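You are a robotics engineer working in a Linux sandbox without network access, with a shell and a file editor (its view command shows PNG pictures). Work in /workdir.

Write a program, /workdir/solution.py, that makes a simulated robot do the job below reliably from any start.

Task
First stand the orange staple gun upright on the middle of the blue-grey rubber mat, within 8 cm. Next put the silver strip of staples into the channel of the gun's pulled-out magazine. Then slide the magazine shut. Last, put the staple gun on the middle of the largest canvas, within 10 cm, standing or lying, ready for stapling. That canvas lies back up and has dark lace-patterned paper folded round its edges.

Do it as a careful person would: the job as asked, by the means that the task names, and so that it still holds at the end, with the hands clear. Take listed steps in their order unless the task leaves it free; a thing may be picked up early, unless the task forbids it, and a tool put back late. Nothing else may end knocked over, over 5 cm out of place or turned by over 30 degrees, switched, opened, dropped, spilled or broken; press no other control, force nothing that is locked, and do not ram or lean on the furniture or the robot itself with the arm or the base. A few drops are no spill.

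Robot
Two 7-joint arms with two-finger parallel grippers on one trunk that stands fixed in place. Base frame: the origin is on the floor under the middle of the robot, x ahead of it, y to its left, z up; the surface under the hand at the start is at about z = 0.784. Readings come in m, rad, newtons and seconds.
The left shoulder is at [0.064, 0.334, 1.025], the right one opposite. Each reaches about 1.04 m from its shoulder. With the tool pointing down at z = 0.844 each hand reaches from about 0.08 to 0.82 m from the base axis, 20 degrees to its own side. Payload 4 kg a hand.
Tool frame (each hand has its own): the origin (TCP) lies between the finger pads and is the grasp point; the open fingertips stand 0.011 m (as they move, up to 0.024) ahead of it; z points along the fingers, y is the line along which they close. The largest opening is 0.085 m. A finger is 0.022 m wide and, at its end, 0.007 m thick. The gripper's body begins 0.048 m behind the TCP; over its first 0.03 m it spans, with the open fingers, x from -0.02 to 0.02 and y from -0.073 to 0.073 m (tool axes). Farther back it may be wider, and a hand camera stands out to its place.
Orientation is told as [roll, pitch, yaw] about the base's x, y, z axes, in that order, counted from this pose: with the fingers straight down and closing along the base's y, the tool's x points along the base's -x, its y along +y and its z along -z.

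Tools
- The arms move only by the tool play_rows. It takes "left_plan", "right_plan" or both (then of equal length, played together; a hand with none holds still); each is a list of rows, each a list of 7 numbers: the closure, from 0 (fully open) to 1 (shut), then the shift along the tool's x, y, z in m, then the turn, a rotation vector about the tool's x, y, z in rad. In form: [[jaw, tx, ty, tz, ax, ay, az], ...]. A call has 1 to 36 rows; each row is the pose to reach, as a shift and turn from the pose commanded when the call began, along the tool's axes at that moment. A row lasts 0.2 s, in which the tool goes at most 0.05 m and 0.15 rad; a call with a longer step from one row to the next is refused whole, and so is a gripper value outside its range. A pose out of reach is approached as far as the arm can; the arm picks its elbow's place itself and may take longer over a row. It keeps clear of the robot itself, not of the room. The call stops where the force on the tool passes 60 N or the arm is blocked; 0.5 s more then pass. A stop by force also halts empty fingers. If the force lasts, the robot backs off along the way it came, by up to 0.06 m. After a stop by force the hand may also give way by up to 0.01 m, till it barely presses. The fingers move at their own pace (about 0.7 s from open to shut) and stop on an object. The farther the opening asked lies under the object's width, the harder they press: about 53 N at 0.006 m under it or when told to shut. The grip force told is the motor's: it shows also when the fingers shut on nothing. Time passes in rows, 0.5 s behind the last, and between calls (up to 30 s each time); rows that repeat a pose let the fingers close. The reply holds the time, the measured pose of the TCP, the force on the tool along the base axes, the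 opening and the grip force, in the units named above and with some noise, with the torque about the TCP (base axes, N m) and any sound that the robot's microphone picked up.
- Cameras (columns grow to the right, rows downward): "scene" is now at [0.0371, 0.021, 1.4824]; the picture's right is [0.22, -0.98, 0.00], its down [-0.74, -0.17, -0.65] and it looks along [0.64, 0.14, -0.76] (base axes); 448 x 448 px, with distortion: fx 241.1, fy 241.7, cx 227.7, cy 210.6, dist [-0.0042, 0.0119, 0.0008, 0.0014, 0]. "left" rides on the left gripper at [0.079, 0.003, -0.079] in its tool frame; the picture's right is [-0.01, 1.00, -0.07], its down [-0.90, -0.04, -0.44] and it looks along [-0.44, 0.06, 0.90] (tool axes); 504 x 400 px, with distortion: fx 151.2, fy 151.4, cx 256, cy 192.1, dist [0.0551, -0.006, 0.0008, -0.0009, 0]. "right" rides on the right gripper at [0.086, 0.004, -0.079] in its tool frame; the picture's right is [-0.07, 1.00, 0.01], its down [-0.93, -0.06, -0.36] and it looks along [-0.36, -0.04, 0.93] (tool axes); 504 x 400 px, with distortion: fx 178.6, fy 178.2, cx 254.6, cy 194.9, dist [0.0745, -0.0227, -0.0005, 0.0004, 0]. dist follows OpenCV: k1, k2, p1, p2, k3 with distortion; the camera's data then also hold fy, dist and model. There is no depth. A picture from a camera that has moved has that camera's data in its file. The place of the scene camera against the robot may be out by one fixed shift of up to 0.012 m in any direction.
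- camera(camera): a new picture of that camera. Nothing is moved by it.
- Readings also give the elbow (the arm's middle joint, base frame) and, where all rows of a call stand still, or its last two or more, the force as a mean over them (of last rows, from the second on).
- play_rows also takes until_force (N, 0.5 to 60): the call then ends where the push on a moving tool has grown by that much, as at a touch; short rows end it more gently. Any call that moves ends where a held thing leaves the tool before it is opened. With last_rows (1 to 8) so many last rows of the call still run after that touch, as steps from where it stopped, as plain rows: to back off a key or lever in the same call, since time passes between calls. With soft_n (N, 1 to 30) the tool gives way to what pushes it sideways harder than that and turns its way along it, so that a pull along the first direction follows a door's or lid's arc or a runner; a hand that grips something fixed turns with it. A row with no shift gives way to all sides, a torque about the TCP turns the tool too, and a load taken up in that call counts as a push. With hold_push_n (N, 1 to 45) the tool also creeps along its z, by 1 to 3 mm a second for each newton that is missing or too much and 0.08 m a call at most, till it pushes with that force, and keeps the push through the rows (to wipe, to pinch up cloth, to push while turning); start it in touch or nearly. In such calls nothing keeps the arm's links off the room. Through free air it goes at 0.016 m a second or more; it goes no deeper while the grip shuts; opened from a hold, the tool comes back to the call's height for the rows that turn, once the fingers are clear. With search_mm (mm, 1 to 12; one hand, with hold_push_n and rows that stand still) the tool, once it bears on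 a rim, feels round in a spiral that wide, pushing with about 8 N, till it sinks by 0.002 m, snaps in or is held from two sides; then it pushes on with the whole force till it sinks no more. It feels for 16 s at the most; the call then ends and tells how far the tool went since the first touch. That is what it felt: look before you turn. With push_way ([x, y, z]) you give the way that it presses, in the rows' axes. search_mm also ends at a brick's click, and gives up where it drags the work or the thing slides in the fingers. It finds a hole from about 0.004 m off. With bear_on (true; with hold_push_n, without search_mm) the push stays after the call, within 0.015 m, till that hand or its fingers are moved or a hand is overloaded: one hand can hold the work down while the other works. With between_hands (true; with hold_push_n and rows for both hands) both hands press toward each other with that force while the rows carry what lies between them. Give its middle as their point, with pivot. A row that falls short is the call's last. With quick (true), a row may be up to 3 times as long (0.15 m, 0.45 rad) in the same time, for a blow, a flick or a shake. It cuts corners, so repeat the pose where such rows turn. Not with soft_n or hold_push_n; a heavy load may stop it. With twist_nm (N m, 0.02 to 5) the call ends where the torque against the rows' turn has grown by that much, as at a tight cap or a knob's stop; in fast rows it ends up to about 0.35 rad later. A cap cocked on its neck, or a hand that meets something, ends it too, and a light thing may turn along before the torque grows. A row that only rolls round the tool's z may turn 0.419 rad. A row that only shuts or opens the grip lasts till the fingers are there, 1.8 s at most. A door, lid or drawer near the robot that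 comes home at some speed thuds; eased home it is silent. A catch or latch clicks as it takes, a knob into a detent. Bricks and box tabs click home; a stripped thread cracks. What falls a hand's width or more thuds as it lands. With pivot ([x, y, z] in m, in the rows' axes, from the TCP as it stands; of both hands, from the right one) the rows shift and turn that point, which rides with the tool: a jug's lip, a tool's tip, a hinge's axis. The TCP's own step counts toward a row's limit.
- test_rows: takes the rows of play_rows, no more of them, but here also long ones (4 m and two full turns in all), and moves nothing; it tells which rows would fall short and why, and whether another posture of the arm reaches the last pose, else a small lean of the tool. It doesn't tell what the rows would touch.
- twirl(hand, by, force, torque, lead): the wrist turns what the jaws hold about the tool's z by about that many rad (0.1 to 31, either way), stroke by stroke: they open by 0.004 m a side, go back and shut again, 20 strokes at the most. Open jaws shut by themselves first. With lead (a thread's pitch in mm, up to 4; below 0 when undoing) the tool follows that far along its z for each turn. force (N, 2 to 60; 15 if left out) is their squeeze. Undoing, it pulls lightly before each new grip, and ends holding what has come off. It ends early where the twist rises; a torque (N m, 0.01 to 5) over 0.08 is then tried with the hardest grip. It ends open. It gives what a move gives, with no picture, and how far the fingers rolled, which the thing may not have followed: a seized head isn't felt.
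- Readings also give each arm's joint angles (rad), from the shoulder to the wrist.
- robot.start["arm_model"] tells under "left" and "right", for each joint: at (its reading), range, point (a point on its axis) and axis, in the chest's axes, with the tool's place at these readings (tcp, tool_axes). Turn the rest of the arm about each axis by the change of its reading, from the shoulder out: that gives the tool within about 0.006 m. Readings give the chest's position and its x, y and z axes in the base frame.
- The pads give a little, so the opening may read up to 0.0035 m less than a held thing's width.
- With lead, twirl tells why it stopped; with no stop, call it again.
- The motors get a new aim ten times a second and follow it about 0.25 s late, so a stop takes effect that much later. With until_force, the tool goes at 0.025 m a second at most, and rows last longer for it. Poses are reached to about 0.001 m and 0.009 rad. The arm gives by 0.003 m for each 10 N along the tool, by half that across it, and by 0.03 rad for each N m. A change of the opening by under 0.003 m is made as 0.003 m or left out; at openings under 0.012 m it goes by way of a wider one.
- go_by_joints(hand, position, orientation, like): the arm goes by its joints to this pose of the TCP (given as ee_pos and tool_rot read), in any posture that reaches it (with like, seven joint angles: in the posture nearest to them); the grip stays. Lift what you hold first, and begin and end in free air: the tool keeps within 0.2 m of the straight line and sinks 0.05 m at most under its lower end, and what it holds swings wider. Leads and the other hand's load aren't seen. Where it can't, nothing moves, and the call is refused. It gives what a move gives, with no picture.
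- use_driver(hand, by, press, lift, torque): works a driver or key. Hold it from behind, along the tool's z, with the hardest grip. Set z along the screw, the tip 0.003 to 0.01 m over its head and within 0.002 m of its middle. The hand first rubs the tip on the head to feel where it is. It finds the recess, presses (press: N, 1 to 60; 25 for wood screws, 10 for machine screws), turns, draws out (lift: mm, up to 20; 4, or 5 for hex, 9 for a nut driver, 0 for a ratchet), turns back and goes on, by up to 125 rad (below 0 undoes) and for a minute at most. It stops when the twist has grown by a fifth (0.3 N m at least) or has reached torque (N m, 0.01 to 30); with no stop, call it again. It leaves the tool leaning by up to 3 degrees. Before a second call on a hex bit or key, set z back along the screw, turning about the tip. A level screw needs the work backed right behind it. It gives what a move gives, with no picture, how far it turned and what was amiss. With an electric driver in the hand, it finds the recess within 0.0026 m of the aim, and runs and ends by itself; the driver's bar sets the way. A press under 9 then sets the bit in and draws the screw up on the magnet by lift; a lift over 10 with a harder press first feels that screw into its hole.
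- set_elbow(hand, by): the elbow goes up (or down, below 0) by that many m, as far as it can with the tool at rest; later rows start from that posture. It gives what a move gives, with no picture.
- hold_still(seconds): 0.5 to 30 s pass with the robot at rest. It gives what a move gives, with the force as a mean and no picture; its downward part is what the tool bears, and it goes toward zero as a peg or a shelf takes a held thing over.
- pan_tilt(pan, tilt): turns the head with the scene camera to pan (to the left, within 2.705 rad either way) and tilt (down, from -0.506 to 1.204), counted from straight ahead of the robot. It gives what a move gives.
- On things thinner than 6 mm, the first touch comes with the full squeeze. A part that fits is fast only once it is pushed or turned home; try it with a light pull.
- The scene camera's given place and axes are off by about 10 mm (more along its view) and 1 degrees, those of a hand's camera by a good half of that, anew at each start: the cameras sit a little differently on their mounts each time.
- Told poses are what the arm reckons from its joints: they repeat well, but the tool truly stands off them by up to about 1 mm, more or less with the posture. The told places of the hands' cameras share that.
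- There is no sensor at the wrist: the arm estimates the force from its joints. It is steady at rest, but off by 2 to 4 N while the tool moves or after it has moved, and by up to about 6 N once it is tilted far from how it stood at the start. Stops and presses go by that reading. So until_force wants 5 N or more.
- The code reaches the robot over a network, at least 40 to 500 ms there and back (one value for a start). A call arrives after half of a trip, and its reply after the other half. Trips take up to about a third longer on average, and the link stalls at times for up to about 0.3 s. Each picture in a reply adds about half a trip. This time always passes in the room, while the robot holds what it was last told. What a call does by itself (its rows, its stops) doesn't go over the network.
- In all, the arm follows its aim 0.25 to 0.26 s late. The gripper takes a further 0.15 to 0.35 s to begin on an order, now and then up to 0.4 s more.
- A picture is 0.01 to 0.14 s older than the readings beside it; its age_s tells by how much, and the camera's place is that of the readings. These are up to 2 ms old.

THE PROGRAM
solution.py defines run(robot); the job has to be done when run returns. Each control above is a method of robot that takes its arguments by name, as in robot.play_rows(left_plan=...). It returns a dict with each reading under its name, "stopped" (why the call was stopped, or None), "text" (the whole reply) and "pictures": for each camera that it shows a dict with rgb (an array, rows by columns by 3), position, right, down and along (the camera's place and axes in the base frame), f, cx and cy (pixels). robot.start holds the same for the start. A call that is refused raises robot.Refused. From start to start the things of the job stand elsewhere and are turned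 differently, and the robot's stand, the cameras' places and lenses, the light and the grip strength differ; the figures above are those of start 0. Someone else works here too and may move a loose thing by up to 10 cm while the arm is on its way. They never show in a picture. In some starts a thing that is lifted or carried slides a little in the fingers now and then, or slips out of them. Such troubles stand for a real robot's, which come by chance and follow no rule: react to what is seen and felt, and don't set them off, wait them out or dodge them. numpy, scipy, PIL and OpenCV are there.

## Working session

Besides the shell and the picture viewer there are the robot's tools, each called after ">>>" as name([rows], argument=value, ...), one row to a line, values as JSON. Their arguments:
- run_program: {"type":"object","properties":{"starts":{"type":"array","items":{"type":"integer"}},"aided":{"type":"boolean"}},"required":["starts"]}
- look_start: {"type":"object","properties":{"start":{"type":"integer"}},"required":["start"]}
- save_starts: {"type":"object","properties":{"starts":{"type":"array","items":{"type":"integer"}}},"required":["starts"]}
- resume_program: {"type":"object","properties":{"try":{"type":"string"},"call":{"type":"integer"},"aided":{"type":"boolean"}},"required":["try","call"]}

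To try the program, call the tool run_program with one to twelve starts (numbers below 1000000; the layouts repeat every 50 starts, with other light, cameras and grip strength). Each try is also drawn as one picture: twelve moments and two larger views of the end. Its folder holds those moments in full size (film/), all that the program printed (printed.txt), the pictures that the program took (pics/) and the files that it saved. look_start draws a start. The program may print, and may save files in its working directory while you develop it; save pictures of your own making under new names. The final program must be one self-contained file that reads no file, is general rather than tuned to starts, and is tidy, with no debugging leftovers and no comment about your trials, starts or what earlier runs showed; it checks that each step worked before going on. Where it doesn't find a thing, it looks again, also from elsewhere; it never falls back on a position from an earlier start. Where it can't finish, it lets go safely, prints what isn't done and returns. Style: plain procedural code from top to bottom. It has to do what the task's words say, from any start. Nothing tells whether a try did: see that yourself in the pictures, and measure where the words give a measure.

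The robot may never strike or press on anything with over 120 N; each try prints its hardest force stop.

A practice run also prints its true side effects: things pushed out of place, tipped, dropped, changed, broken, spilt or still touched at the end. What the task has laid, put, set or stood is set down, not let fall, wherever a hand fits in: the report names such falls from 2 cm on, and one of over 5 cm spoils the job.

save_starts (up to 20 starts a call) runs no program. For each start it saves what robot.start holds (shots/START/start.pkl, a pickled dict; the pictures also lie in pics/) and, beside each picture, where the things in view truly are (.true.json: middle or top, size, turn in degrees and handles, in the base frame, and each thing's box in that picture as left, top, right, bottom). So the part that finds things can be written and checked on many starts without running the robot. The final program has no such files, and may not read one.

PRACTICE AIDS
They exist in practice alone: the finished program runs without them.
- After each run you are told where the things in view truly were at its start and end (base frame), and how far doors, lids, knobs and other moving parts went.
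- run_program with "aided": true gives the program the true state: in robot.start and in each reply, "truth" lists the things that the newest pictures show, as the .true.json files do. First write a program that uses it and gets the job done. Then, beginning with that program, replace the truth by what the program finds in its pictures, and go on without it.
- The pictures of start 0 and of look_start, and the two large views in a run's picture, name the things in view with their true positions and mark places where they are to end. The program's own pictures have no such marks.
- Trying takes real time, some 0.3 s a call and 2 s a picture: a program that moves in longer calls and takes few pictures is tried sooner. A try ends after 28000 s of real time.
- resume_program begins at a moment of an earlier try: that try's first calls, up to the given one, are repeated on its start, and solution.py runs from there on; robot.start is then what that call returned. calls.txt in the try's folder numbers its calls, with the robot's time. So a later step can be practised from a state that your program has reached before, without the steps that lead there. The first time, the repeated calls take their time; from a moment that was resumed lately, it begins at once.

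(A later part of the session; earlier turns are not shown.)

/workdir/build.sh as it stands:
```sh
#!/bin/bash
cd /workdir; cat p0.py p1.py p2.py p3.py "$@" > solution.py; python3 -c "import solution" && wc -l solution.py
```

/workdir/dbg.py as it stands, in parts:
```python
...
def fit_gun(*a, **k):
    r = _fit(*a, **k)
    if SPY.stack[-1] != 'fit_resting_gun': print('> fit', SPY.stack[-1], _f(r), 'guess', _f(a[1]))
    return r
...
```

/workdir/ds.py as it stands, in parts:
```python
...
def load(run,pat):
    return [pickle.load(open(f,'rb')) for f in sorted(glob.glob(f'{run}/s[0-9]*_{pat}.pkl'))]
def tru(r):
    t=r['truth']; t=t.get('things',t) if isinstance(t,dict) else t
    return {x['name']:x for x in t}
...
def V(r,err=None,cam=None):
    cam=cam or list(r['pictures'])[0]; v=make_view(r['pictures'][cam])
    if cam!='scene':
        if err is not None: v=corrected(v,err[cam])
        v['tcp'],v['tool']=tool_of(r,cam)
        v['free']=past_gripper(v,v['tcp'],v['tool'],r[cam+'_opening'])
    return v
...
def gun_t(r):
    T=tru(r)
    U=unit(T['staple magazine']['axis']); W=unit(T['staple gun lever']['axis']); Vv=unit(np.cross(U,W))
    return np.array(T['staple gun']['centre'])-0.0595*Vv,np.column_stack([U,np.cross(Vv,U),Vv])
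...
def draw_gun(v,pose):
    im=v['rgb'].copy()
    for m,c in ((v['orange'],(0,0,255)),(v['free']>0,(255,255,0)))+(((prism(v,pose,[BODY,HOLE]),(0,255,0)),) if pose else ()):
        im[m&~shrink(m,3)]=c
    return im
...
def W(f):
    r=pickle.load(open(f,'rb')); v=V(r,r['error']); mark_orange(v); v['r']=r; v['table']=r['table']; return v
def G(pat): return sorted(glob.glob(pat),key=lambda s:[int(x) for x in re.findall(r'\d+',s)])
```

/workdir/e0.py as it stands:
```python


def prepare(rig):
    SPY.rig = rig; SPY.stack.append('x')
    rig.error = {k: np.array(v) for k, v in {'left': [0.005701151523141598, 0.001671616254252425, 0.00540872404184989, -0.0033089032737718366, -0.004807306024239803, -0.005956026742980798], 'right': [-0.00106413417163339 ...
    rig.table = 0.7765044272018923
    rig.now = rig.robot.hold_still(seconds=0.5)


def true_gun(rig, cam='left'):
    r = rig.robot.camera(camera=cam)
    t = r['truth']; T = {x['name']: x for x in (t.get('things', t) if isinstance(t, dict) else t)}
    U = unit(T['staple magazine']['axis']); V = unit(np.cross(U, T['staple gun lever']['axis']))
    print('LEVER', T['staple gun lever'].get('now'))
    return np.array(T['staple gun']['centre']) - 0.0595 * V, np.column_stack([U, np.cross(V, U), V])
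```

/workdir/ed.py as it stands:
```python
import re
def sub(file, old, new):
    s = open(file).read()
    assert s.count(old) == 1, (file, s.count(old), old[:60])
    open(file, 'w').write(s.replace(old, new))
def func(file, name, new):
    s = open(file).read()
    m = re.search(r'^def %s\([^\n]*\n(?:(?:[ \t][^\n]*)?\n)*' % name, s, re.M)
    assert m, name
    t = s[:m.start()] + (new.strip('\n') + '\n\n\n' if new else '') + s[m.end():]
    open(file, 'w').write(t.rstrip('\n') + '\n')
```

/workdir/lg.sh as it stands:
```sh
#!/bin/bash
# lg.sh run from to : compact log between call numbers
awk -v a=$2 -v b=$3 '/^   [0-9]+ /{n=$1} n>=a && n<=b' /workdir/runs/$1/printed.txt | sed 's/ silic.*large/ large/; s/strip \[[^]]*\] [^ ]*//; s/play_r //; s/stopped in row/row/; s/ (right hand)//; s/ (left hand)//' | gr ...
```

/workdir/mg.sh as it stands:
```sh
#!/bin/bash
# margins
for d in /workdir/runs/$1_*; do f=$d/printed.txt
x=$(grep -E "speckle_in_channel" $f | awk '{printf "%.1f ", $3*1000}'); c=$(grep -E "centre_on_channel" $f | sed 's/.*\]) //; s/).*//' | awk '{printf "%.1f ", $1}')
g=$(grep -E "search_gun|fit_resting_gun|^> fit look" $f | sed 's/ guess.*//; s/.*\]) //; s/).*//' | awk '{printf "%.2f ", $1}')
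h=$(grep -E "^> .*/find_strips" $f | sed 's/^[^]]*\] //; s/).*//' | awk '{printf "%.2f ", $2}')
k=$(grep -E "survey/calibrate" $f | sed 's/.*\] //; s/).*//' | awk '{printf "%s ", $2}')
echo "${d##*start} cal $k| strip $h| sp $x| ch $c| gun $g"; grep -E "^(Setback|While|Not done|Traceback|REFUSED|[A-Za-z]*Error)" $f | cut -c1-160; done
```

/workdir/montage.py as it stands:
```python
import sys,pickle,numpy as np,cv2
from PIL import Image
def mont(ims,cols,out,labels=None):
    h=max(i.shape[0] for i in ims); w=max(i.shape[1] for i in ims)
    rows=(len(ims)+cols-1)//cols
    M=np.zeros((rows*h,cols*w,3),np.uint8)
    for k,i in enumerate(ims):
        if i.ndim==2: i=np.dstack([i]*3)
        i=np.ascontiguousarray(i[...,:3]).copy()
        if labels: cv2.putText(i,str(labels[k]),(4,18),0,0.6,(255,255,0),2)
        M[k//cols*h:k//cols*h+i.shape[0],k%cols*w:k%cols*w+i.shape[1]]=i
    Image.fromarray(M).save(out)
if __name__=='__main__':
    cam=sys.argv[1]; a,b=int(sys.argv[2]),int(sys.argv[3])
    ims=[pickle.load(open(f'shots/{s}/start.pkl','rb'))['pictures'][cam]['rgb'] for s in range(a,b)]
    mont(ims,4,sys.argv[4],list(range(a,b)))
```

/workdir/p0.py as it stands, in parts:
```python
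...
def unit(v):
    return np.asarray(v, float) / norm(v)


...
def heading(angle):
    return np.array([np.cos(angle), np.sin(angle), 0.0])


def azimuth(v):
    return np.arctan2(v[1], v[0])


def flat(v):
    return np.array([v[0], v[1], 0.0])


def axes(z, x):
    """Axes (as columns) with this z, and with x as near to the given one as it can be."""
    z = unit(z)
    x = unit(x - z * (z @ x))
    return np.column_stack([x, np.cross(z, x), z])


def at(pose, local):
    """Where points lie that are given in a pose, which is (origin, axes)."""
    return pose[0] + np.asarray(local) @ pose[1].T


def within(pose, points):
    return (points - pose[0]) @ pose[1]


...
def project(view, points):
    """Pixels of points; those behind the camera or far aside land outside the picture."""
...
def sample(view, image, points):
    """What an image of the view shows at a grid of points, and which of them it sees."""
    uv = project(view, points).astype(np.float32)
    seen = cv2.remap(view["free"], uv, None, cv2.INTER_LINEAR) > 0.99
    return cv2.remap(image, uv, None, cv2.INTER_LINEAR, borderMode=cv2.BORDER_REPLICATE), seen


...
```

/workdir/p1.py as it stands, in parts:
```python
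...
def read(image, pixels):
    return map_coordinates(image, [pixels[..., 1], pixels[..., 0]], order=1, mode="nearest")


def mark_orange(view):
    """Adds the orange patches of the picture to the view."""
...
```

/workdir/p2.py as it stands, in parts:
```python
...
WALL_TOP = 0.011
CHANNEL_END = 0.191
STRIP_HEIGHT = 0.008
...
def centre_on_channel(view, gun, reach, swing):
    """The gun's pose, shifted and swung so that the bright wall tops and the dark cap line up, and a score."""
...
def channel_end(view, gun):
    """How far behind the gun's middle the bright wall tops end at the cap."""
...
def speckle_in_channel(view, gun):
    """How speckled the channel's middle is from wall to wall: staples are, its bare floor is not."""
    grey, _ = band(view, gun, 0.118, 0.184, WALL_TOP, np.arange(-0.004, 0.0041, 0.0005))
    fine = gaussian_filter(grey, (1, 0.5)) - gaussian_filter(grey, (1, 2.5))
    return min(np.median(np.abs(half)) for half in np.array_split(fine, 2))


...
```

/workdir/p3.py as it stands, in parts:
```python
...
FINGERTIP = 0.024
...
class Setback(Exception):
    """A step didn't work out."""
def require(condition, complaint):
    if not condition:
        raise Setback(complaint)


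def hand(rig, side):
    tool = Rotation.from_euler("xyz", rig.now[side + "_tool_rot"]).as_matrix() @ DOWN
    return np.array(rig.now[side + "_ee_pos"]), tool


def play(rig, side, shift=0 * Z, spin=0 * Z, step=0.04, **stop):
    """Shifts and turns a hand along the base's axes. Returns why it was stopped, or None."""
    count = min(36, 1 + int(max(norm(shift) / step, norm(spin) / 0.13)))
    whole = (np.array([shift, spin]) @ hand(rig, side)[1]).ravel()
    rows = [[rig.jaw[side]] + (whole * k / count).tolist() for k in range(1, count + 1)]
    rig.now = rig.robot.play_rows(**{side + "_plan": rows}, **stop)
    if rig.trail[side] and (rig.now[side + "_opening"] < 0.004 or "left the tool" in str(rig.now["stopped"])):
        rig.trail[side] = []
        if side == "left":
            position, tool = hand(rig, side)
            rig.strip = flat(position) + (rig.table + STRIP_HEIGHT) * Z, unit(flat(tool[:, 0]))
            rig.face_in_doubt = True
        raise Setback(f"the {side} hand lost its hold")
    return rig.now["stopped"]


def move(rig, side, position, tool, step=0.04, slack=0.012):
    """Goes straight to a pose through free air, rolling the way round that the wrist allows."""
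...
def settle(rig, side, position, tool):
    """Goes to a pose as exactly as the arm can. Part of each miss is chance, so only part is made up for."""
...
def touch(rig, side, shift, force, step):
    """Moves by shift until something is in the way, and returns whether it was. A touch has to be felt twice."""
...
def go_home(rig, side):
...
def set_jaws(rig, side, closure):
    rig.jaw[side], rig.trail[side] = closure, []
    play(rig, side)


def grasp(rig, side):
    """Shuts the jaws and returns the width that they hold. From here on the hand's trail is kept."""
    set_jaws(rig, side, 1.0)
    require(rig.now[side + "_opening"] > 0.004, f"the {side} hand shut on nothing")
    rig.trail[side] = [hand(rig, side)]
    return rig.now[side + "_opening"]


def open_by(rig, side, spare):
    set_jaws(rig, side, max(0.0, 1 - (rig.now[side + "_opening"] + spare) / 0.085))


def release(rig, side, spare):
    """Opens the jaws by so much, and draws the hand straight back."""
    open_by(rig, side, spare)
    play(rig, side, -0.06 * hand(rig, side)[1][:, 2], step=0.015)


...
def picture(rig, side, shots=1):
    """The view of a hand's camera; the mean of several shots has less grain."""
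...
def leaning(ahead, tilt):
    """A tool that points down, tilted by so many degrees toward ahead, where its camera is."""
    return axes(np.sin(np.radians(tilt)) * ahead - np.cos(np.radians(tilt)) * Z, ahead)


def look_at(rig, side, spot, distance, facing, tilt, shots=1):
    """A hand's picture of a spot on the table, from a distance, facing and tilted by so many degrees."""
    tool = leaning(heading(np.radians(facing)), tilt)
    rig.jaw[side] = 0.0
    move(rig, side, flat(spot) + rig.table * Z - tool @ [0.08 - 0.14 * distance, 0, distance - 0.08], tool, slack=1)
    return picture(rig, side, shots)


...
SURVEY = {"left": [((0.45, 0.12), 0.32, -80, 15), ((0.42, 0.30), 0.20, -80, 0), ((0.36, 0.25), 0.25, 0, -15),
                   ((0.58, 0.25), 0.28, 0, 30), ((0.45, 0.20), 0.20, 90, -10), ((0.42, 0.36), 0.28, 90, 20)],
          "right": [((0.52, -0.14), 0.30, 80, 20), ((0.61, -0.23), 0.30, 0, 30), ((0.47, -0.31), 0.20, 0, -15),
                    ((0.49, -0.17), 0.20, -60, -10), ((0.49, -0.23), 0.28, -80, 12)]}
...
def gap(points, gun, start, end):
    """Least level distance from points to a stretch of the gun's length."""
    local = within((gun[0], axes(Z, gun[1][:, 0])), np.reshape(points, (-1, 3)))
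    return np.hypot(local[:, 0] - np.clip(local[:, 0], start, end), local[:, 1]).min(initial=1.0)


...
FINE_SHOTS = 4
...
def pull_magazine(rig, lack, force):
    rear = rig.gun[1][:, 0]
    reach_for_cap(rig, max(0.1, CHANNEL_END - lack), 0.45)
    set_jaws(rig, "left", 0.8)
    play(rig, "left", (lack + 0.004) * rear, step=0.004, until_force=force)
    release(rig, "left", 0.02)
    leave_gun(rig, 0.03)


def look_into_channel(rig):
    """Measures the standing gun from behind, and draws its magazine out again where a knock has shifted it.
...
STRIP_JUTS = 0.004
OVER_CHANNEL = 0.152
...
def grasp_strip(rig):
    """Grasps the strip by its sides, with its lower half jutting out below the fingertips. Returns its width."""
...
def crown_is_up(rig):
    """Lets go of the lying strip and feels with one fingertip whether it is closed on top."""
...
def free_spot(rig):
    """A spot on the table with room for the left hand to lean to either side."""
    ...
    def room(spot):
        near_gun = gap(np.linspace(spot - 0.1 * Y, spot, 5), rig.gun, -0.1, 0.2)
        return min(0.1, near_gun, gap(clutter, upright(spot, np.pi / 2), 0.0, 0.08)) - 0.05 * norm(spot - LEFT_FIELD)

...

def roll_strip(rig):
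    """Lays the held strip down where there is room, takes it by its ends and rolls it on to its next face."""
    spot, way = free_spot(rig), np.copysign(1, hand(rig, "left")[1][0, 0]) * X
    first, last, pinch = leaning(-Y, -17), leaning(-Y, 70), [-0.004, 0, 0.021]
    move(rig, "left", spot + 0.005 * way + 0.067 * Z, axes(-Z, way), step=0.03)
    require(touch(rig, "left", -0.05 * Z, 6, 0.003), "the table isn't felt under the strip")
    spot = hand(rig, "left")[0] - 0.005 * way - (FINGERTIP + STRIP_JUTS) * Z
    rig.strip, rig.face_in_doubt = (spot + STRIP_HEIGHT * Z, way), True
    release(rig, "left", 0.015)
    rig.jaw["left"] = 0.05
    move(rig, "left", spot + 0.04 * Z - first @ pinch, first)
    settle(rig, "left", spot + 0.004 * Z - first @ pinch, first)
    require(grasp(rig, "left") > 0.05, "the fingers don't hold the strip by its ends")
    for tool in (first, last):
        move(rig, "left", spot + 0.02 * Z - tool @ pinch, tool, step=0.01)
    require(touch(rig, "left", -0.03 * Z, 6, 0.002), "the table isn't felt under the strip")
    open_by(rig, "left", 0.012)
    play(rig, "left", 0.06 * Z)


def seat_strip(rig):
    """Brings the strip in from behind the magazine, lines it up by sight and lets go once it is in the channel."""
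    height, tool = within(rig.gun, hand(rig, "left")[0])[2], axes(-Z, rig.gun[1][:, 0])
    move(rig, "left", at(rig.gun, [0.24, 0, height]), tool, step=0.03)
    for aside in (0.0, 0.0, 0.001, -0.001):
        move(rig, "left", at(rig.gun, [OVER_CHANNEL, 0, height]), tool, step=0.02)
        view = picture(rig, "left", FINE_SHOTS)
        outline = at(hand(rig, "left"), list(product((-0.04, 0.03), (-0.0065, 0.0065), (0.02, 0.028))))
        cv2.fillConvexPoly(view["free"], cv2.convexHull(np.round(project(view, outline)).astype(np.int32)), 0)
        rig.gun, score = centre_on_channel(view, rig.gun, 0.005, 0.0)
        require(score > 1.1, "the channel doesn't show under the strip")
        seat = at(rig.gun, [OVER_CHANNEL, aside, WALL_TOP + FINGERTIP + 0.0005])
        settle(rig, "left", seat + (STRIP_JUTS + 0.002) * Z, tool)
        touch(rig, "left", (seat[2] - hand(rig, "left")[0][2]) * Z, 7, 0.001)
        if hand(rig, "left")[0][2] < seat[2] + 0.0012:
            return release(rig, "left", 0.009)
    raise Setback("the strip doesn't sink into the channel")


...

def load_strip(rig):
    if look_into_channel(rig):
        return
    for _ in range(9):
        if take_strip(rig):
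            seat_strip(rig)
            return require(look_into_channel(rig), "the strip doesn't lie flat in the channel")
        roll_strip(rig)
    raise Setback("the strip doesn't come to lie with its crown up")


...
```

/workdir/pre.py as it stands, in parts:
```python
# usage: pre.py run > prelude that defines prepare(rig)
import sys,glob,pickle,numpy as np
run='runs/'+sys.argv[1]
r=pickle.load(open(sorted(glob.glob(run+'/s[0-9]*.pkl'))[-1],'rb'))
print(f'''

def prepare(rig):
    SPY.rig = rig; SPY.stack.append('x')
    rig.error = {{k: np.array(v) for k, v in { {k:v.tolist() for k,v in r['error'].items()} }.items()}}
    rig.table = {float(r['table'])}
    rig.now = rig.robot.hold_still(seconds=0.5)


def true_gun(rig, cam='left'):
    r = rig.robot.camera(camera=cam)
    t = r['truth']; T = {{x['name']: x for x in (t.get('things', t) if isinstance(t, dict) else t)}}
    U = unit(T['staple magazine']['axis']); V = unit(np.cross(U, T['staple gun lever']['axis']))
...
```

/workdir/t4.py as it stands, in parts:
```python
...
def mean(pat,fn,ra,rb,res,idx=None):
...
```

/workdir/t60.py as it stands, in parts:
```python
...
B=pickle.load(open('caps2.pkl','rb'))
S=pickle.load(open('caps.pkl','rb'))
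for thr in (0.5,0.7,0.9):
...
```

```bash
cd /workdir && ./mg.sh 057; python3 - <<'E'
from ds import *
last=None
for f in G('runs/057_start20510/s[0-9]*.pkl'):
    r=pickle.load(open(f,'rb')); T=tru(r)
    if 'strip of staples' in T:
        s=T['strip of staples']; o=(s['centre'],s['yaw'],s.get('tilt'),s['foot_top_z'],T.get('staple magazine',{}).get('now'))
        if o!=last: print(f[20:],o, within(gun_t(r),np.array(s['centre'])) if 'staple gun lever' in T and 'staple magazine' in T and 'staple gun' in T else '')
        last=o
E
```

```text
20000 cal 897 805 | strip 1.50 1.39 1.58 | sp 1.4 32.0 | ch 2.6 2.1 2.5 | gun 0.89 0.47 0.90 0.95 0.90 0.83 0.83 0.92 0.91 0.88 0.90 
Setback while standing the gun on the mat: the gun is no longer where it was seen
20102 cal 1426 592 | strip 0.93 1.13 1.35 | sp 1.1 28.0 | ch 2.7 2.3 2.7 | gun 0.93 0.96 0.96 0.89 0.85 0.82 0.96 0.89 0.91 0.91 
20203 cal 1110 346 | strip 0.75 1.08 1.21 | sp 2.0 16.3 | ch 2.0 1.6 1.9 | gun 0.92 0.94 0.88 0.84 0.81 0.93 0.89 0.88 0.46 0.91 
20304 cal 925 578 | strip 1.16 1.65 1.63 | sp 1.9 27.4 | ch 2.6 2.2 2.5 | gun 0.88 0.95 0.89 0.83 0.81 0.94 0.88 0.79 0.91 
20406 cal 1060 617 | strip 1.27 1.12 1.02 | sp 1.9 20.5 | ch 2.4 2.0 2.3 | gun 0.82 0.17 0.92 0.95 0.83 0.85 0.83 0.92 0.82 0.89 0.93 0.87 
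Setback while standing the gun on the mat: the gun is no longer where it was seen
20510 cal 1096 571 | strip 0.89 1.10 1.17 | sp 2.1 8.5 | ch 2.3 2.2 1.2 2.3 | gun 0.92 0.96 0.96 0.92 0.78 0.90 0.67 0.95 0.95 0.74 0.95 0.95 0.89 0.91 0.91 
Setback while loading the strip: the left hand lost its hold
20611 cal 1060 572 | strip 0.76 1.35 1.38 | sp 1.8 25.0 | ch 2.5 1.9 2.5 | gun 0.94 0.96 0.87 0.84 0.84 0.95 0.88 0.89 0.85 
20713 cal 790 884 | strip 1.16 1.02 0.08 1.27 0.80 1.11 | sp 1.7 25.7 | ch 2.5 2.0 2.4 | gun 0.92 0.96 0.97 0.88 0.84 0.84 0.93 0.89 0.90 0.89 
20817 cal 930 615 | strip 0.89 1.17 1.31 | sp 1.6 28.6 | ch 2.5 2.1 2.6 | gun 0.89 0.96 0.90 0.84 0.83 0.94 0.90 0.89 0.91 0.89 
20920 cal 895 680 | strip 0.83 1.10 1.11 | sp 2.1 25.6 | ch 2.6 2.3 2.6 | gun 0.88 0.95 0.85 0.81 0.83 0.92 0.85 0.92 0.93 0.90 
21021 cal 634 665 | strip 1.17 1.29 1.37 | sp 1.4 24.9 | ch 2.6 1.9 2.6 | gun 0.90 0.95 0.90 0.85 0.83 0.93 0.90 0.90 0.91 
21123 cal 1262 489 | strip 0.43 0.87 1.25 | sp 1.4 10.7 | ch 1.8 1.6 1.7 | gun 0.94 0.96 0.89 0.84 0.82 0.95 0.87 0.90 0.91 
s005_survey.pkl ([0.282, 0.249, 0.783], -171.0, 0, [0.779, 0.787], 0.095) [ 0.4585 -0.0123 -0.1665]
s124_seat_strip.pkl ([0.387, 0.117, 0.823], 179.0, 0, [0.819, 0.827], 0.095) [ 0.148  -0.001   0.0375]
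s126_seat_strip.pkl ([0.387, 0.118, 0.823], 179.0, 0, [0.819, 0.827], 0.095) [ 0.149  -0.001   0.0375]
s127_seat_strip.pkl ([0.387, 0.117, 0.823], 179.0, 0, [0.819, 0.827], 0.095) [ 0.148  -0.001   0.0375]
s135_find_gun.pkl ([0.386, 0.116, 0.794], -171.0, 90, [0.788, 0.8], 0.095) [0.147  0.     0.0085]
s173_look_into_channel.pkl ([0.389, 0.12, 0.794], -172.0, 90, [0.788, 0.8], 0.095) [ 0.147  -0.0005  0.0085]
s203_find_flat_thing.pkl ([0.39, 0.023, 0.794], -176.0, 90, [0.788, 0.8], 0.0) [0.051  0.0005 0.0085]
s235_find_gun.pkl ([0.859, 0.144, 0.79], 148.0, 90, [0.784, 0.795], 0.0) [ 0.0502 -0.      0.0095]
```

```bash
cd /workdir && ./lg.sh 057_start20510 121 173 175 | grep -v "pic left" | head -48; python3 - <<'E'
from ds import *
ims=[]
for f in ['runs/057_start20510/s179_look_into_channel.pkl',G('runs/057_start21123/s*look_into*.pkl')[-1],G('runs/057_start20000/s*look_into*.pkl')[-1]]:
    v=W(f); g=gun_t(v['r'])
    u,w=np.meshgrid(np.arange(0.08,0.22,0.00015),np.arange(-0.02,0.0201,0.00015))
    ims.append(sample(v,v['rgb'],at(g,np.stack([u,w,0*u+0.011],-1)))[0])
mont(ims,1,'v/a.png')
E
```

```text
   121 L t200 [0.3881, 0.2121, 0.844] F[0.3, -0.6, -0.2] o0.0113/48 q[ 0.56  0.42  0.29  2.12 -0.2   0.64 -1.7 ] el1.41   
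   122 L t202 [0.3872, 0.1231, 0.8472] F[1.2, -0.7, -0.1] o0.0113/48 q[ 0.77  0.47  0.29  2.   -0.2   0.7  -1.92] el1.40   
> seat_strip/centre_on_channel (([ 0.3851 -0.0283  0.7853] rpy[ 0.   0.  89.3]) 2.1854) 0.0s
   128 L t206 [0.3865, 0.1241, 0.8268] F[1.0, -1.3, 1.3] o0.0000/38 q[ 0.76  0.51  0.27  2.03 -0.22  0.62 -1.9 ] el1.39  row 3: the held thing left the tool; the comman 
Setback while loading the strip: the left hand lost its hold
   129 L t207 [0.3866, 0.1241, 0.8269] F[0.9, -1.5, 1.4] o0.0199/0 q[ 0.76  0.51  0.27  2.03 -0.22  0.62 -1.9 ] el1.39   
   130 L t209 [0.386, 0.1236, 0.8866] F[1.2, -1.5, 0.0] o0.0199/0 q[ 0.81  0.39  0.32  1.96 -0.16  0.81 -1.96] el1.41   
   131 L t210 [0.3862, 0.1241, 0.9895] F[0.3, -0.9, 0.4] o0.0199/0 q[ 0.84  0.24  0.35  1.78 -0.09  1.13 -2.03] el1.43   
   132 go_by_ L t219 [0.3306, 0.5196, 1.0204] F[0.3, -1.2, -1.1] o0.0199/0 q[-0.09  0.09  0.59  1.87 -0.06  1.2   0.69] el1.44   
   133 R t222 [0.191, -0.1485, 1.0518] F[-1.6, 1.4, 0.2] o0.0852/0 q[ 0.37 -0.46 -0.17  2.21 -0.32  1.13  0.8 ] el1.40   
   135 pic right TRUE ([ 0.386  -0.031   0.7855] rpy[ 0.  0. 90.])  large [0.832, 0.109, 0.788] -65.0/0
> find_gun/search_gun (([ 0.3877 -0.0305  0.7839] rpy[-0.4 -0.4 90. ]) 0.9035) 0.4s
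> follow/find_rectangle ([ 0.342 -0.012  0.785] 1.7802 0.5370) 0.4s
> follow/find_rectangle ([ 0.342 -0.012  0.785] 1.7802 0.5370) 0.5s
> do_job/follow ([ 0.346 -0.012  0.785] 1.7802) 1.0s
   136 go_by_ R t228 [0.4202, -0.3398, 1.0194] F[-1.5, 0.1, -0.9] o0.0852/0 q[ 0.02  0.16  0.06  1.78 -0.01  1.21  0.04] el1.44   
   137 L t232 [0.3853, 0.179, 0.9868] F[0.7, -0.7, 1.0] o0.0852/0 q[ 0.64  0.19  0.25  1.85 -0.05  1.11 -1.94] el1.44   
   138 L t233 [0.3854, 0.1781, 0.9859] F[0.0, -0.1, 1.0] o0.0852/0 q[ 0.65  0.18  0.25  1.86 -0.05  1.1  -1.95] el1.44   
> fit look_into_channel (([ 0.3848 -0.0205  0.784 ] rpy[-0.5 -0.4 89. ]) 0.6691) guess ([ 0.3877 -0.0305  0.7839] rpy[-0.4 -0.4 90. ])
   141 L t236 [0.3876, 0.1448, 0.8645] F[0.4, -0.9, 0.7] o0.0852/0 q[ 0.66  0.42  0.2   2.01 -0.13  0.73 -1.93] el1.41   
> look_into_channel/centre_on_channel (([ 0.382  -0.0204  0.785 ] rpy[ 0.   0.  88.3]) 1.2422) 0.4s
> look_into_channel/channel_end 0.0950 0.0s
   147 go_by_ R t242 [0.4998, -0.3598, 1.0499] F[-1.7, 0.3, -0.5] o0.0852/0 q[-0.8   0.63 -1.3   1.43  0.6   1.52  1.09] el1.37   
   148 go_by_ R t246 [0.3814, -0.1999, 0.9532] F[-0.3, 0.2, 2.2] o0.0852/0 q[-1.24  1.61 -1.73  2.14  0.66  0.83  0.93] el1.02   
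   149 R t248 [0.3824, -0.1536, 0.8778] F[-1.4, 0.3, 1.0] o0.0679/0 q[-1.14  1.69 -1.5   2.2   0.85  0.62  0.95] el0.98   
   151 pic right TRUE ([ 0.386  -0.031   0.7855] rpy[ 0.  0. 90.])  large [0.832, 0.109, 0.788] -65.0/0
> come_up_to_gun/fit_resting_gun (([ 0.3874 -0.0318  0.7858] rpy[-0.   0.1 89.2]) 0.9462) 0.0s
   152 R t250 [0.3857, -0.1647, 0.8773] F[-1.3, 0.4, 0.6] o0.0679/0 q[-1.16  1.7  -1.52  2.18  0.83  0.67  0.98] el0.98   
   154 pic right TRUE ([ 0.386  -0.031   0.7855] rpy[ 0.  0. 90.])  large [0.832, 0.109, 0.788] -65.0/0
> come_up_to_gun/fit_resting_gun (([ 0.387  -0.0327  0.7855] rpy[-0.1  0.5 89.6]) 0.9485) 0.0s
   155 L t253 [0.3865, 0.0979, 0.853] F[2.0, -0.8, -1.2] o0.0473/0 q[ 0.17  0.46 -0.23  2.13 -0.54  0.5  -1.45] el1.40   
   156 L t255 [0.3871, 0.0987, 0.8172] F[0.8, 0.5, 0.8] o0.0473/0 q[ 0.11  0.56 -0.3   2.16 -0.61  0.37 -1.34] el1.38   
   157 R t258 [0.3867, -0.0998, 0.8503] F[-1.2, 0.0, 1.2] o0.0679/0 q[-0.98  1.66 -1.37  2.22  0.99  0.4   0.86] el0.99 10  
   158 R t260 [0.387, -0.0999, 0.8503] F[-0.1, -1.1, 2.4] o0.0276/48 q[-0.98  1.66 -1.37  2.22  0.99  0.4   0.86] el0.99   
   159 L t261 [0.3876, 0.0977, 0.8176] F[2.2, 0.8, 0.2] o0.0175/1 q[ 0.11  0.56 -0.3   2.16 -0.61  0.37 -1.35] el1.38   
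   160 L t266 [0.3883, 0.1583, 0.8174] F[0.9, -1.5, 0.7] o0.0173/0 q[-0.08  0.55 -0.31  2.2  -0.6   0.42 -1.19] el1.39 15 row 19: the force on the tool changed by as muc 
   161 L t267 [0.3883, 0.1582, 0.8174] F[0.0, 0.7, 1.4] o0.0372/0 q[-0.08  0.55 -0.31  2.2  -0.6   0.42 -1.19] el1.39   
   162 L t269 [0.3889, 0.1811, 0.8728] F[0.1, 0.9, 0.7] o0.0372/0 q[-0.1   0.39 -0.24  2.15 -0.52  0.63 -1.24] el1.41   
   163 R t270 [0.3855, -0.0959, 0.8503] F[-0.8, 0.2, 0.3] o0.0581/0 q[-0.97  1.66 -1.36  2.22  0.99  0.39  0.85] el0.99   
   164 R t272 [0.3849, -0.1517, 0.873] F[-1.9, 0.9, 0.5] o0.0581/0 q[-1.13  1.7  -1.49  2.19  0.85  0.62  0.96] el0.98   
   165 L t273 [0.3885, 0.1808, 0.9886] F[1.1, -0.1, -0.3] o0.0372/0 q[-0.08  0.16 -0.19  1.96 -0.42  1.02 -1.44] el1.44   
   166 go_by_ L t280 [0.3306, 0.52, 1.02] F[0.1, -1.1, 1.2] o0.0372/0 q[-0.07  0.09  0.6   1.87 -0.05  1.2   0.68] el1.44   
   167 R t281 [0.3845, -0.1513, 0.9888] F[-1.0, 0.3, 1.2] o0.0581/0 q[-1.12  1.49 -1.76  2.17  0.65  0.69  0.83] el1.06   
   168 go_by_ R t284 [0.5008, -0.3601, 1.0502] F[0.1, 1.5, 0.2] o0.0581/0 q[-0.78  0.63 -1.3   1.42  0.61  1.53  1.09] el1.37   
   169 go_by_ R t289 [0.4198, -0.3401, 1.0202] F[-0.9, 0.1, 0.4] o0.0581/0 q[-0.04  0.16 -0.01  1.77  0.    1.21  0.02] el1.44   
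   170 L t293 [0.387, 0.1792, 0.9907] F[0.0, -0.1, -0.2] o0.0852/0 q[ 0.65  0.19  0.26  1.84 -0.06  1.12 -1.92] el1.44   
   171 L t294 [0.3873, 0.179, 0.983] F[0.7, -1.4, 0.7] o0.0852/0 q[ 0.65  0.19  0.26  1.87 -0.05  1.09 -1.93] el1.44   
> fit look_into_channel (([ 0.3859 -0.0235  0.7855] rpy[-0.2  0.4 88.7]) 0.7446) guess ([ 0.387  -0.0327  0.7855] rpy[-0.1  0.5 89.6])
```

View /workdir/v/a.png

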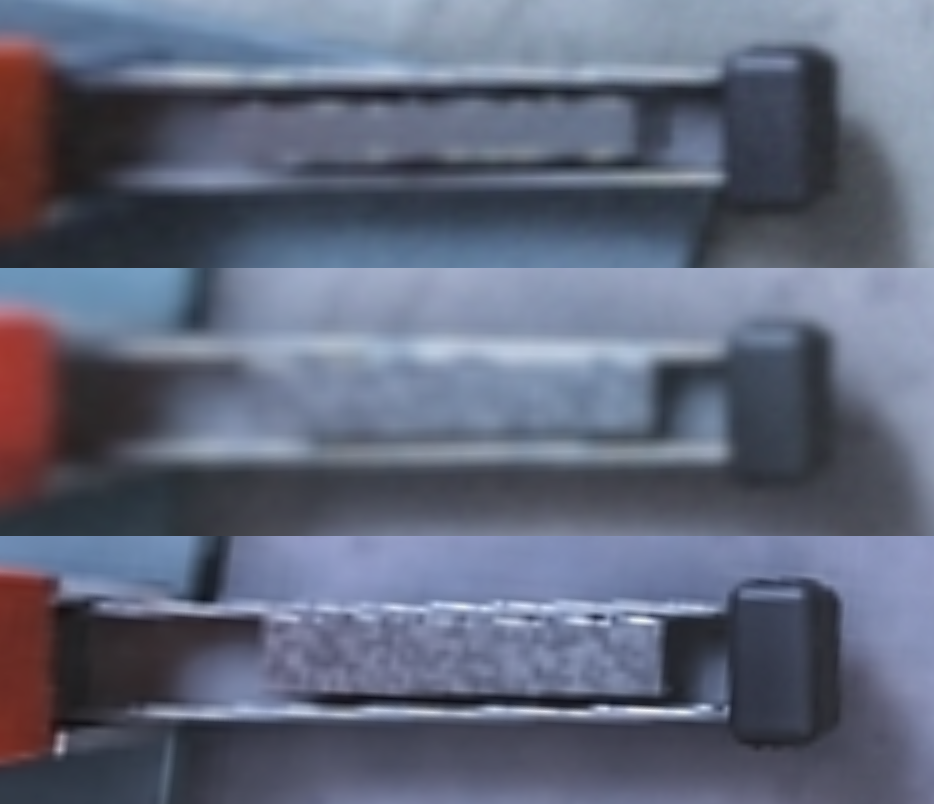

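```bash
cd /workdir && python3 - <<'E'
from ds import *
ims=[]
for f in ['runs/057_start20510/s140_look_into_channel.pkl','runs/057_start20510/s173_look_into_channel.pkl',G('runs/057_start20510/s*look_into*.pkl')[0],G('runs/057_start20000/s*look_into*.pkl')[0],'runs/057_start20510/s143_look_into_channel.pkl',G('runs/057_start20000/s*look_into*.pkl')[1]]:
    v=W(f); g=gun_t(v['r'])
    c=project(v,at(g,[0.08,0,0.06])).astype(int)
    for im in (v['rgb'],draw_gun(v,g)):
        ims.append(cv2.resize(np.pad(im,((100,100),(100,100),(0,0)))[c[1]+30:c[1]+190,c[0]+70:c[0]+130],None,fx=2.5,fy=2.5,interpolation=0))
mont(ims,6,'v/a.png')
E
```

```text
(no output)
```

View /workdir/v/a.png

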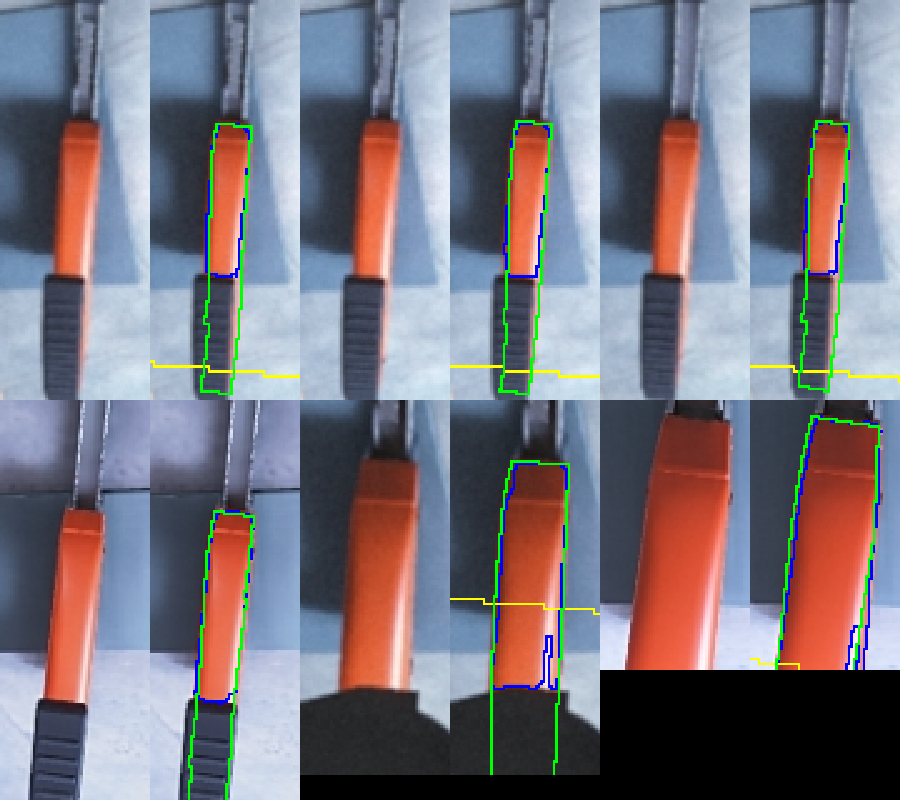

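```bash
cd /workdir && cat > mkcaps.py <<'E'
from ds import *
S=[]
for d in G('runs/0[2-9]*')+G('runs/01[7-9]*'):
    if not os.path.exists(d+'/printed.txt'): continue
    fs=G(d+'/s[0-9]*look_into_channel.pkl'); ns=[int(re.findall(r'/s(\d+)_',f)[0]) for f in fs]
    n=0
    for l in open(d+'/printed.txt'):
        m=re.match(r'   (\d+) ',l)
        if m: n=int(m[1])
        m=re.match(r'> fit look_into_channel \(\(\[([^\]]*)\] rpy\[([^\]]*)\]',l)
        if m:
            mine=[f for f,k in zip(fs,ns) if n<k<n+8]
            if not mine: continue
            rs=[pickle.load(open(f,'rb')) for f in mine]
            if 'truth' not in rs[0]: continue
            try: g=gun_t(pickle.load(open(fs[ns.index(n)],'rb'))); T=tru(rs[0])
            except Exception: continue
            v=V(rs[0],rs[0]['error']); v['rgb']=np.mean([r['pictures']['left']['rgb'] for r in rs],0).round().astype(np.uint8)
            p=np.array(m[1].split(),float); p[2]=rs[0]['table']+0.006
            gun=p,axes(Z,heading(np.radians(float(m[2].split()[2]))))
            st=T.get('strip of staples'); sp=within(g,np.array(st['centre'])) if st else np.ones(3)
            S.append(dict(f=mine[0],v=v,gun=gun,g=g,s=T['staple magazine']['now'],sp=sp,tilt=st.get('tilt') if st else None))
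pickle.dump(S,open('caps.pkl','wb')); print(len(S))
E
python3 mkcaps.py; cat > t61.py <<'E'
from ds import *
S=pickle.load(open('caps.pkl','rb'))
o=[]
for s in S:
    v,gun,g=s['v'],s['gun'],s['g']; mark_orange(v)
    u=np.arange(0.07,0.12,0.0005)
    w=np.arange(-0.006,0.0061,0.003)
    inside=np.array([read(v['to_orange'],project(v,at(gun,np.stack([u,0*u+k,0*u+0.017],-1))))<0 for k in w])
    e=0.07+0.0005*inside.sum(1).mean()
    e1=0.07+0.0005*inside[2].sum()
    f2,m=fit_gun(v,gun,[0.02,0.02,0.001,0.005,0.005,0.01])
    t=within(gun,g[0])[0]
    o.append((-t,e-0.093-t,e1-0.093-t,within(g,f2[0])[0]))
o=np.array(o)*1000
print(np.percentile(o,[0,2,10,50,90,98,100],axis=0).T.round(1))
for k in (1,2): print([S[i]['f'] for i in np.argsort(-abs(o[:,k]-np.median(o[:,k])))[:3]])
E
python3 t61.py
```

```text
221
[[-3.  -1.3 -0.4  1.   2.7  3.4 10.5]
 [-3.6 -1.6 -0.8  0.7  1.8  2.5  2.8]
 [-4.3 -2.1 -0.8  0.7  1.9  2.6  3.2]
 [-3.5 -2.2 -1.1  0.3  1.5  2.2  2.6]]
['runs/054_start7727/s145_look_into_channel.pkl', 'runs/056_start7519/s187_look_into_channel.pkl', 'runs/032_start33/s024_look_into_channel.pkl']
['runs/056_start7519/s187_look_into_channel.pkl', 'runs/054_start7727/s145_look_into_channel.pkl', 'runs/054_start7727/s080_look_into_channel.pkl']
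```

```bash
cd /workdir && cat > t61.py <<'E'
from ds import *
S=pickle.load(open('caps.pkl','rb'))
def upright(origin, angle): return origin, axes(Z, heading(angle))
o=[]
for s in S:
    v,gun,g=s['v'],s['gun'],s['g']; mark_orange(v)
    f2,m=fit_gun(v,gun,[0.02,0.02,0.001,0.005,0.005,0.01])
    f2=upright(flat(f2[0])+gun[0][2]*Z,azimuth(f2[1][:,0]))
    c,sc=centre_on_channel(v,f2,0.014,0.06)
    lat=lambda p: within(g,at(p,[0.17,0,0]))[1]*1000
    seated=norm(s['sp'][1:]-[0,0.007])<0.004 and 0.1<s['sp'][0]<0.19
    o.append((m,lat(gun),lat(f2),lat(c),sc,1000*(channel_end(v,c)+0.095-s['s']),1000*speckle_in_channel(v,c),seated,s['s'],s['sp'][2]))
o=np.array(o); ok=o[:,8]>0.09
P=lambda a: np.percentile(a,[0,2,10,50,90,98,100],axis=0).T.round(2)
print(P(o[ok,:6])); print(P(o[ok&(o[:,7]>0),6]),P(o[ok&(o[:,7]==0),6]),P(1000*o[ok&(o[:,7]>0),9])); print(o[~ok][:,[8,5]].T.round(3))
E
python3 t61.py
cat > /tmp/e.py <<'E'
from ed import *
func('p3.py','look_into_channel','''def look_from_behind(rig):
    """Measures the standing gun from above its magazine, closer and closer. Returns the closest view."""
    rig.jaw["left"] = 0.0
    for go, spot, swing, shots in ((travel, [0.21, 0, 0.2], 0.05, 1), (move, [0.165, 0, 0.08], 0.01, FINE_SHOTS)):
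        go(rig, "left", at(rig.gun, spot), axes(-Z, rig.gun[1][:, 0]))
        view = picture(rig, "left", shots)
        gun, match = fit_gun(view, rig.gun, [0.02, 0.02, 0.001, 0.005, 0.005, swing])
        require(match > 0.55, "the gun is no longer where it stood")
        rig.gun = upright(flat(gun[0]) + rig.mat[0][2] * Z, azimuth(gun[1][:, 0]))
    return view


def look_into_channel(rig):
    """Returns whether the strip lies in the channel. A magazine that has slid in is first pulled out again."""
    for allowed, force in ((0.0045, 15), (0.0065, 25), (0.0065, 45)):
        view = look_from_behind(rig)
        gun, score = centre_on_channel(view, rig.gun, 0.014, 0.06)
        lack = CHANNEL_END - channel_end(view, gun)
        if lack < allowed:
            require(score > 1.4, "the open channel doesn't show")
            rig.gun = gun
            return speckle_in_channel(view, gun) > 0.0057
        pull_magazine(rig, lack, force)
    raise Setback("the magazine doesn't come right out")
''')
func('p3.py','take_strip','''def lift_strip(rig):
    """Lifts the held strip and takes it clear of the gun."""
    position, tool = hand(rig, "left")
    play(rig, "left", (rig.table + 0.067 - position[2]) * Z, step=0.015)
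    u, w, height = within(rig.gun, hand(rig, "left")[0])
    if u < 0.23:
        move(rig, "left", at(rig.gun, [0.24, np.clip(w, -0.12, 0.12), height]), tool, step=0.03)


def take_strip(rig):
    """Picks the strip up. Returns whether its crown is up."""
    right_way_up = grasp_strip(rig) > 0.0098
    if right_way_up and rig.face_in_doubt:
        closed = crown_is_up(rig)
        right_way_up = grasp_strip(rig) > 0.0098 and closed
    lift_strip(rig)
    return right_way_up
''')
E
PYTHONPATH=. python3 /tmp/e.py
```

```text
[[  0.9    0.91   0.92   0.94   0.96   0.97   0.97]
 [ -4.64  -3.72  -3.06  -1.22   1.52   2.42   3.83]
 [ -5.44  -4.98  -3.79  -1.97   0.79   1.65   3.38]
 [ -2.41  -2.07  -1.39  -0.31   0.54   1.34   1.65]
 [  1.43   1.68   1.79   2.33   2.54   2.61   2.71]
 [188.   189.98 191.   192.1  193.6  195.01 196.  ]]
[ 3.1   9.1  13.92 21.22 28.31 30.74 31.2 ] [0.59 0.83 1.15 1.95 3.97 4.62 4.95] [6.5  6.5  6.5  7.5  7.5  7.92 8.5 ]
[[  0.086   0.086   0.086   0.086   0.086   0.064   0.064   0.064   0.064   0.064   0.085   0.085   0.085   0.085   0.085   0.085   0.085   0.064   0.085   0.047   0.032   0.017   0.007   0.   ]
 [191.8   192.8   192.8   192.8   192.8   193.9   193.9   193.9   193.9   193.9   190.4   191.4   191.4   191.4   192.4   191.4   191.4   194.9   189.3   193.9   195.9   172.8   182.7   190.   ]]
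```

```bash
cd /workdir && cat >> t61.py <<'E'
for i in np.argsort(o[:,6]):
    if ok[i] and ((o[i,7] and o[i,6]<12) or (not o[i,7] and o[i,6]>3.3 and int(S[i]['f'][5:8])>30)): print(S[i]['f'][5:-22],o[i,6].round(1),S[i]['sp'].round(3),S[i]['tilt'])
print([(S[i]['f'][5:-22],o[i,4].round(2)) for i in np.argsort(o[:,4]) if ok[i]][:5])
E
python3 t61.py | tail -n +10
cat > /tmp/e.py <<'E'
from ed import *
sub('p2.py','CHANNEL_END = 0.191','CHANNEL_END = 0.192')
sub('p3.py','max(0.1, CHANNEL_END - lack)','max(0.1, CHANNEL_END - lack - 0.001)')
func('p3.py','roll_strip','''def lay_strip_aside(rig):
    """Lays the held strip down where there is room. Returns the spot on the table."""
    spot, way = free_spot(rig), np.copysign(1, hand(rig, "left")[1][0, 0]) * X
    move(rig, "left", spot + 0.005 * way + 0.067 * Z, axes(-Z, way), step=0.03)
    require(touch(rig, "left", -0.05 * Z, 6, 0.003), "the table isn't felt under the strip")
    spot = hand(rig, "left")[0] - 0.005 * way - (FINGERTIP + STRIP_JUTS) * Z
    rig.strip, rig.face_in_doubt = (flat(spot) + (rig.table + STRIP_HEIGHT) * Z, way), True
    release(rig, "left", 0.015)
    return spot


def roll_strip(rig):
    """Lays the held strip aside, takes it by its ends and rolls it on to its next face."""
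    first, last, pinch = leaning(-Y, -17), leaning(-Y, 70), [-0.004, 0, 0.021]
    spot = lay_strip_aside(rig)
    rig.jaw["left"] = 0.05
    move(rig, "left", spot + 0.04 * Z - first @ pinch, first)
    settle(rig, "left", spot + 0.004 * Z - first @ pinch, first)
    require(grasp(rig, "left") > 0.05, "the fingers don't hold the strip by its ends")
    for tool in (first, last):
        move(rig, "left", spot + 0.02 * Z - tool @ pinch, tool, step=0.01)
    require(touch(rig, "left", -0.03 * Z, 6, 0.002), "the table isn't felt under the strip")
    open_by(rig, "left", 0.012)
    play(rig, "left", 0.06 * Z)


def clear_channel(rig):
    """Pinches just over the channel's walls. A strip that sticks up there isn't seated, and is laid aside."""
    tool = axes(-Z, rig.gun[1][:, 0])
    for height in WALL_TOP + np.arange(-0.002, 0.005, 0.001):
        set_jaws(rig, "left", 0.2)
        settle(rig, "left", at(rig.gun, [OVER_CHANNEL, 0, height + FINGERTIP]), tool)
        set_jaws(rig, "left", 1.0)
        if not 0.015 < rig.now["left_opening"] < 0.019:
            break
    if rig.now["left_opening"] > 0.004:
        grasp(rig, "left")
        lift_strip(rig)
        lay_strip_aside(rig)
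''')
sub('p3.py','''        if hand(rig, "left")[0][2] < seat[2] + 0.0012:
''','''        if hand(rig, "left")[0][2] < seat[2] + 0.0012:
            note_strip_under_hand(rig)
''')
sub('p3.py','''            position, tool = hand(rig, side)
            rig.strip = flat(position) + (rig.table + STRIP_HEIGHT) * Z, unit(flat(tool[:, 0]))
            rig.face_in_doubt = True
''','''            note_strip_under_hand(rig)
''')
sub('p3.py','''    rig.strip, rig.face_in_doubt = (flat(spot) + (rig.table + STRIP_HEIGHT) * Z, way), True
''','''    note_strip_under_hand(rig)
''')
sub('p3.py','''def play(rig, side,''','''def note_strip_under_hand(rig):
    """Keeps in mind where the strip left the fingers; from now on it may lie on any face."""
    position, tool = hand(rig, "left")
    rig.strip = flat(position) + (rig.table + STRIP_HEIGHT) * Z, unit(flat(tool[:, 0]))
    rig.face_in_doubt = True


def play(rig, side,''')
sub('p3.py','''def load_strip(rig):
    if look_into_channel(rig):
        return
''','''def load_strip(rig):
    loaded = look_into_channel(rig)
    if rig.face_in_doubt and gap(rig.strip[0], rig.gun, 0.1, 0.21) < 0.025:
        clear_channel(rig)
        loaded = look_into_channel(rig)
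    if loaded:
        return
''')
sub('dbg.py','channel_end ','channel_end clear_channel lay_strip_aside ')
E
PYTHONPATH=. python3 /tmp/e.py
cat > e12.py <<'E'

_job = do_job
def do_job(rig):
    if not rig.views:
        prepare(rig)
        rig.views = [look_at(rig, 'left', *l) for l in SURVEY['left']]
        rig.gun = upright(np.array([0.39, -0.03, rig.table + 0.006]), 1.55)
        rig.strip = np.array([0.3865, 0.124, rig.table + 0.008]), Y; rig.face_in_doubt = True
        go_home(rig, 'left')
    _job(rig)
E
python3 pre.py 057_start20510 > e0.py; ./build.sh dbg.py e0.py e12.py;  awk '$2>215 && $2<224' runs/057_start20510/calls.txt
```

```text
057_start20510/s143 3.1 [0.147 0.    0.009] 90
032_start33/s077 4.0 [ 0.175  0.058 -0.002] 0
032_start33/s024 4.2 [ 0.196  0.031 -0.002] 0
033_start5/s081 4.2 [ 0.136  0.079 -0.001] 180
033_start5/s227 4.5 [ 0.315 -0.11  -0.001] 180
033_start5/s023 4.9 [ 0.139  0.039 -0.001] 180
057_start20510/s176 7.3 [ 0.147 -0.001  0.009] 90
057_start21123/s128 10.4 [ 0.147 -0.001  0.007] 0
024_start4/s130 10.9 [0.147 0.    0.008] 0
052_start5408/s114 11.8 [0.147 0.    0.007] 0
[('057_start20510/s143', np.float64(1.43)), ('024_start4/s130', np.float64(1.52)), ('038_start123/s135', np.float64(1.58)), ('057_start21123/s128', np.float64(1.66)), ('052_start5408/s114', np.float64(1.68))]
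1430 solution.py
132 218.9 s go_by_joints
133 221.6 s play_rows
134 222.8 s hold_still
135 222.9 s camera
```

```bash
cd /workdir && sed -i 's/> 0.0057/> 0.007/' p3.py && grep -n "> 0.007$" p3.py && ./build.sh dbg.py e0.py e12.py
```

```text
525:            return speckle_in_channel(view, gun) > 0.007
1430 solution.py
```

>>> resume_program(try="057_start20510", call=132, aided=true)

```text
start 20510: the program ran to its end; ended at 1275 s after 775 calls; force stops 0; side effects: none; picture: runs/058_start20510/film.png
truly, at the start (base frame, m): staple gun middle [0.544, -0.19, 0.793], turned -154.0 degrees; iron rest top [0.347, -0.011, 0.785], turned 12.0 degrees; strip of staples middle [0.282, 0.249, 0.783], turned -171.0 degrees; staple channel top [0.476, -0.05, 0.793], turned -154.0 degrees; staple magazine middle [0.479, -0.032, 0.793], slid to 0.095 (shut 0.0, open 0.095); large canvas middle [0.832, 0.109, 0.788], turned -65.0 degrees; staple gun lever middle [0.621, -0.178, 0.793], turned to -0.0 degrees (shut 0.0, open 27.0); silicone iron rest middle [0.347, -0.011, 0.782], turned 12.0 degrees
truly, at the end (base frame, m): staple gun middle [0.83, 0.104, 0.84], turned -35.0 degrees; iron rest top [0.346, -0.011, 0.785], turned 12.0 degrees; strip of staples middle [16.201, -29.593, -99.997], turned 177.0 degrees; staple channel top [0.86, 0.145, 0.784], turned -35.0 degrees; staple magazine middle [0.869, 0.159, 0.788], slid to 0.0 (shut 0.0, open 0.095); large canvas middle [0.832, 0.109, 0.788], turned -65.0 degrees; staple box middle [0.521, 0.606, 0.789], turned -89.0 degrees; staple lifter middle [0.599, 0.52, 0.79], turned 9.0 degrees; pine offcut middle [0.52, 0.747, 0.789], turned -21.0 degrees; silicone iron rest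 middle [0.346, -0.011, 0.782], turned 12.0 degrees
truly, parts that move: staple magazine slides from 0 (shut) to 95 (open) mm: 95 at the start, -0 to 95 on the way, 0 at the end; staple gun lever turns from 0 (shut) to 27 (open) degrees: -0 at the start, -0 to -0 on the way, -0 at the end
```

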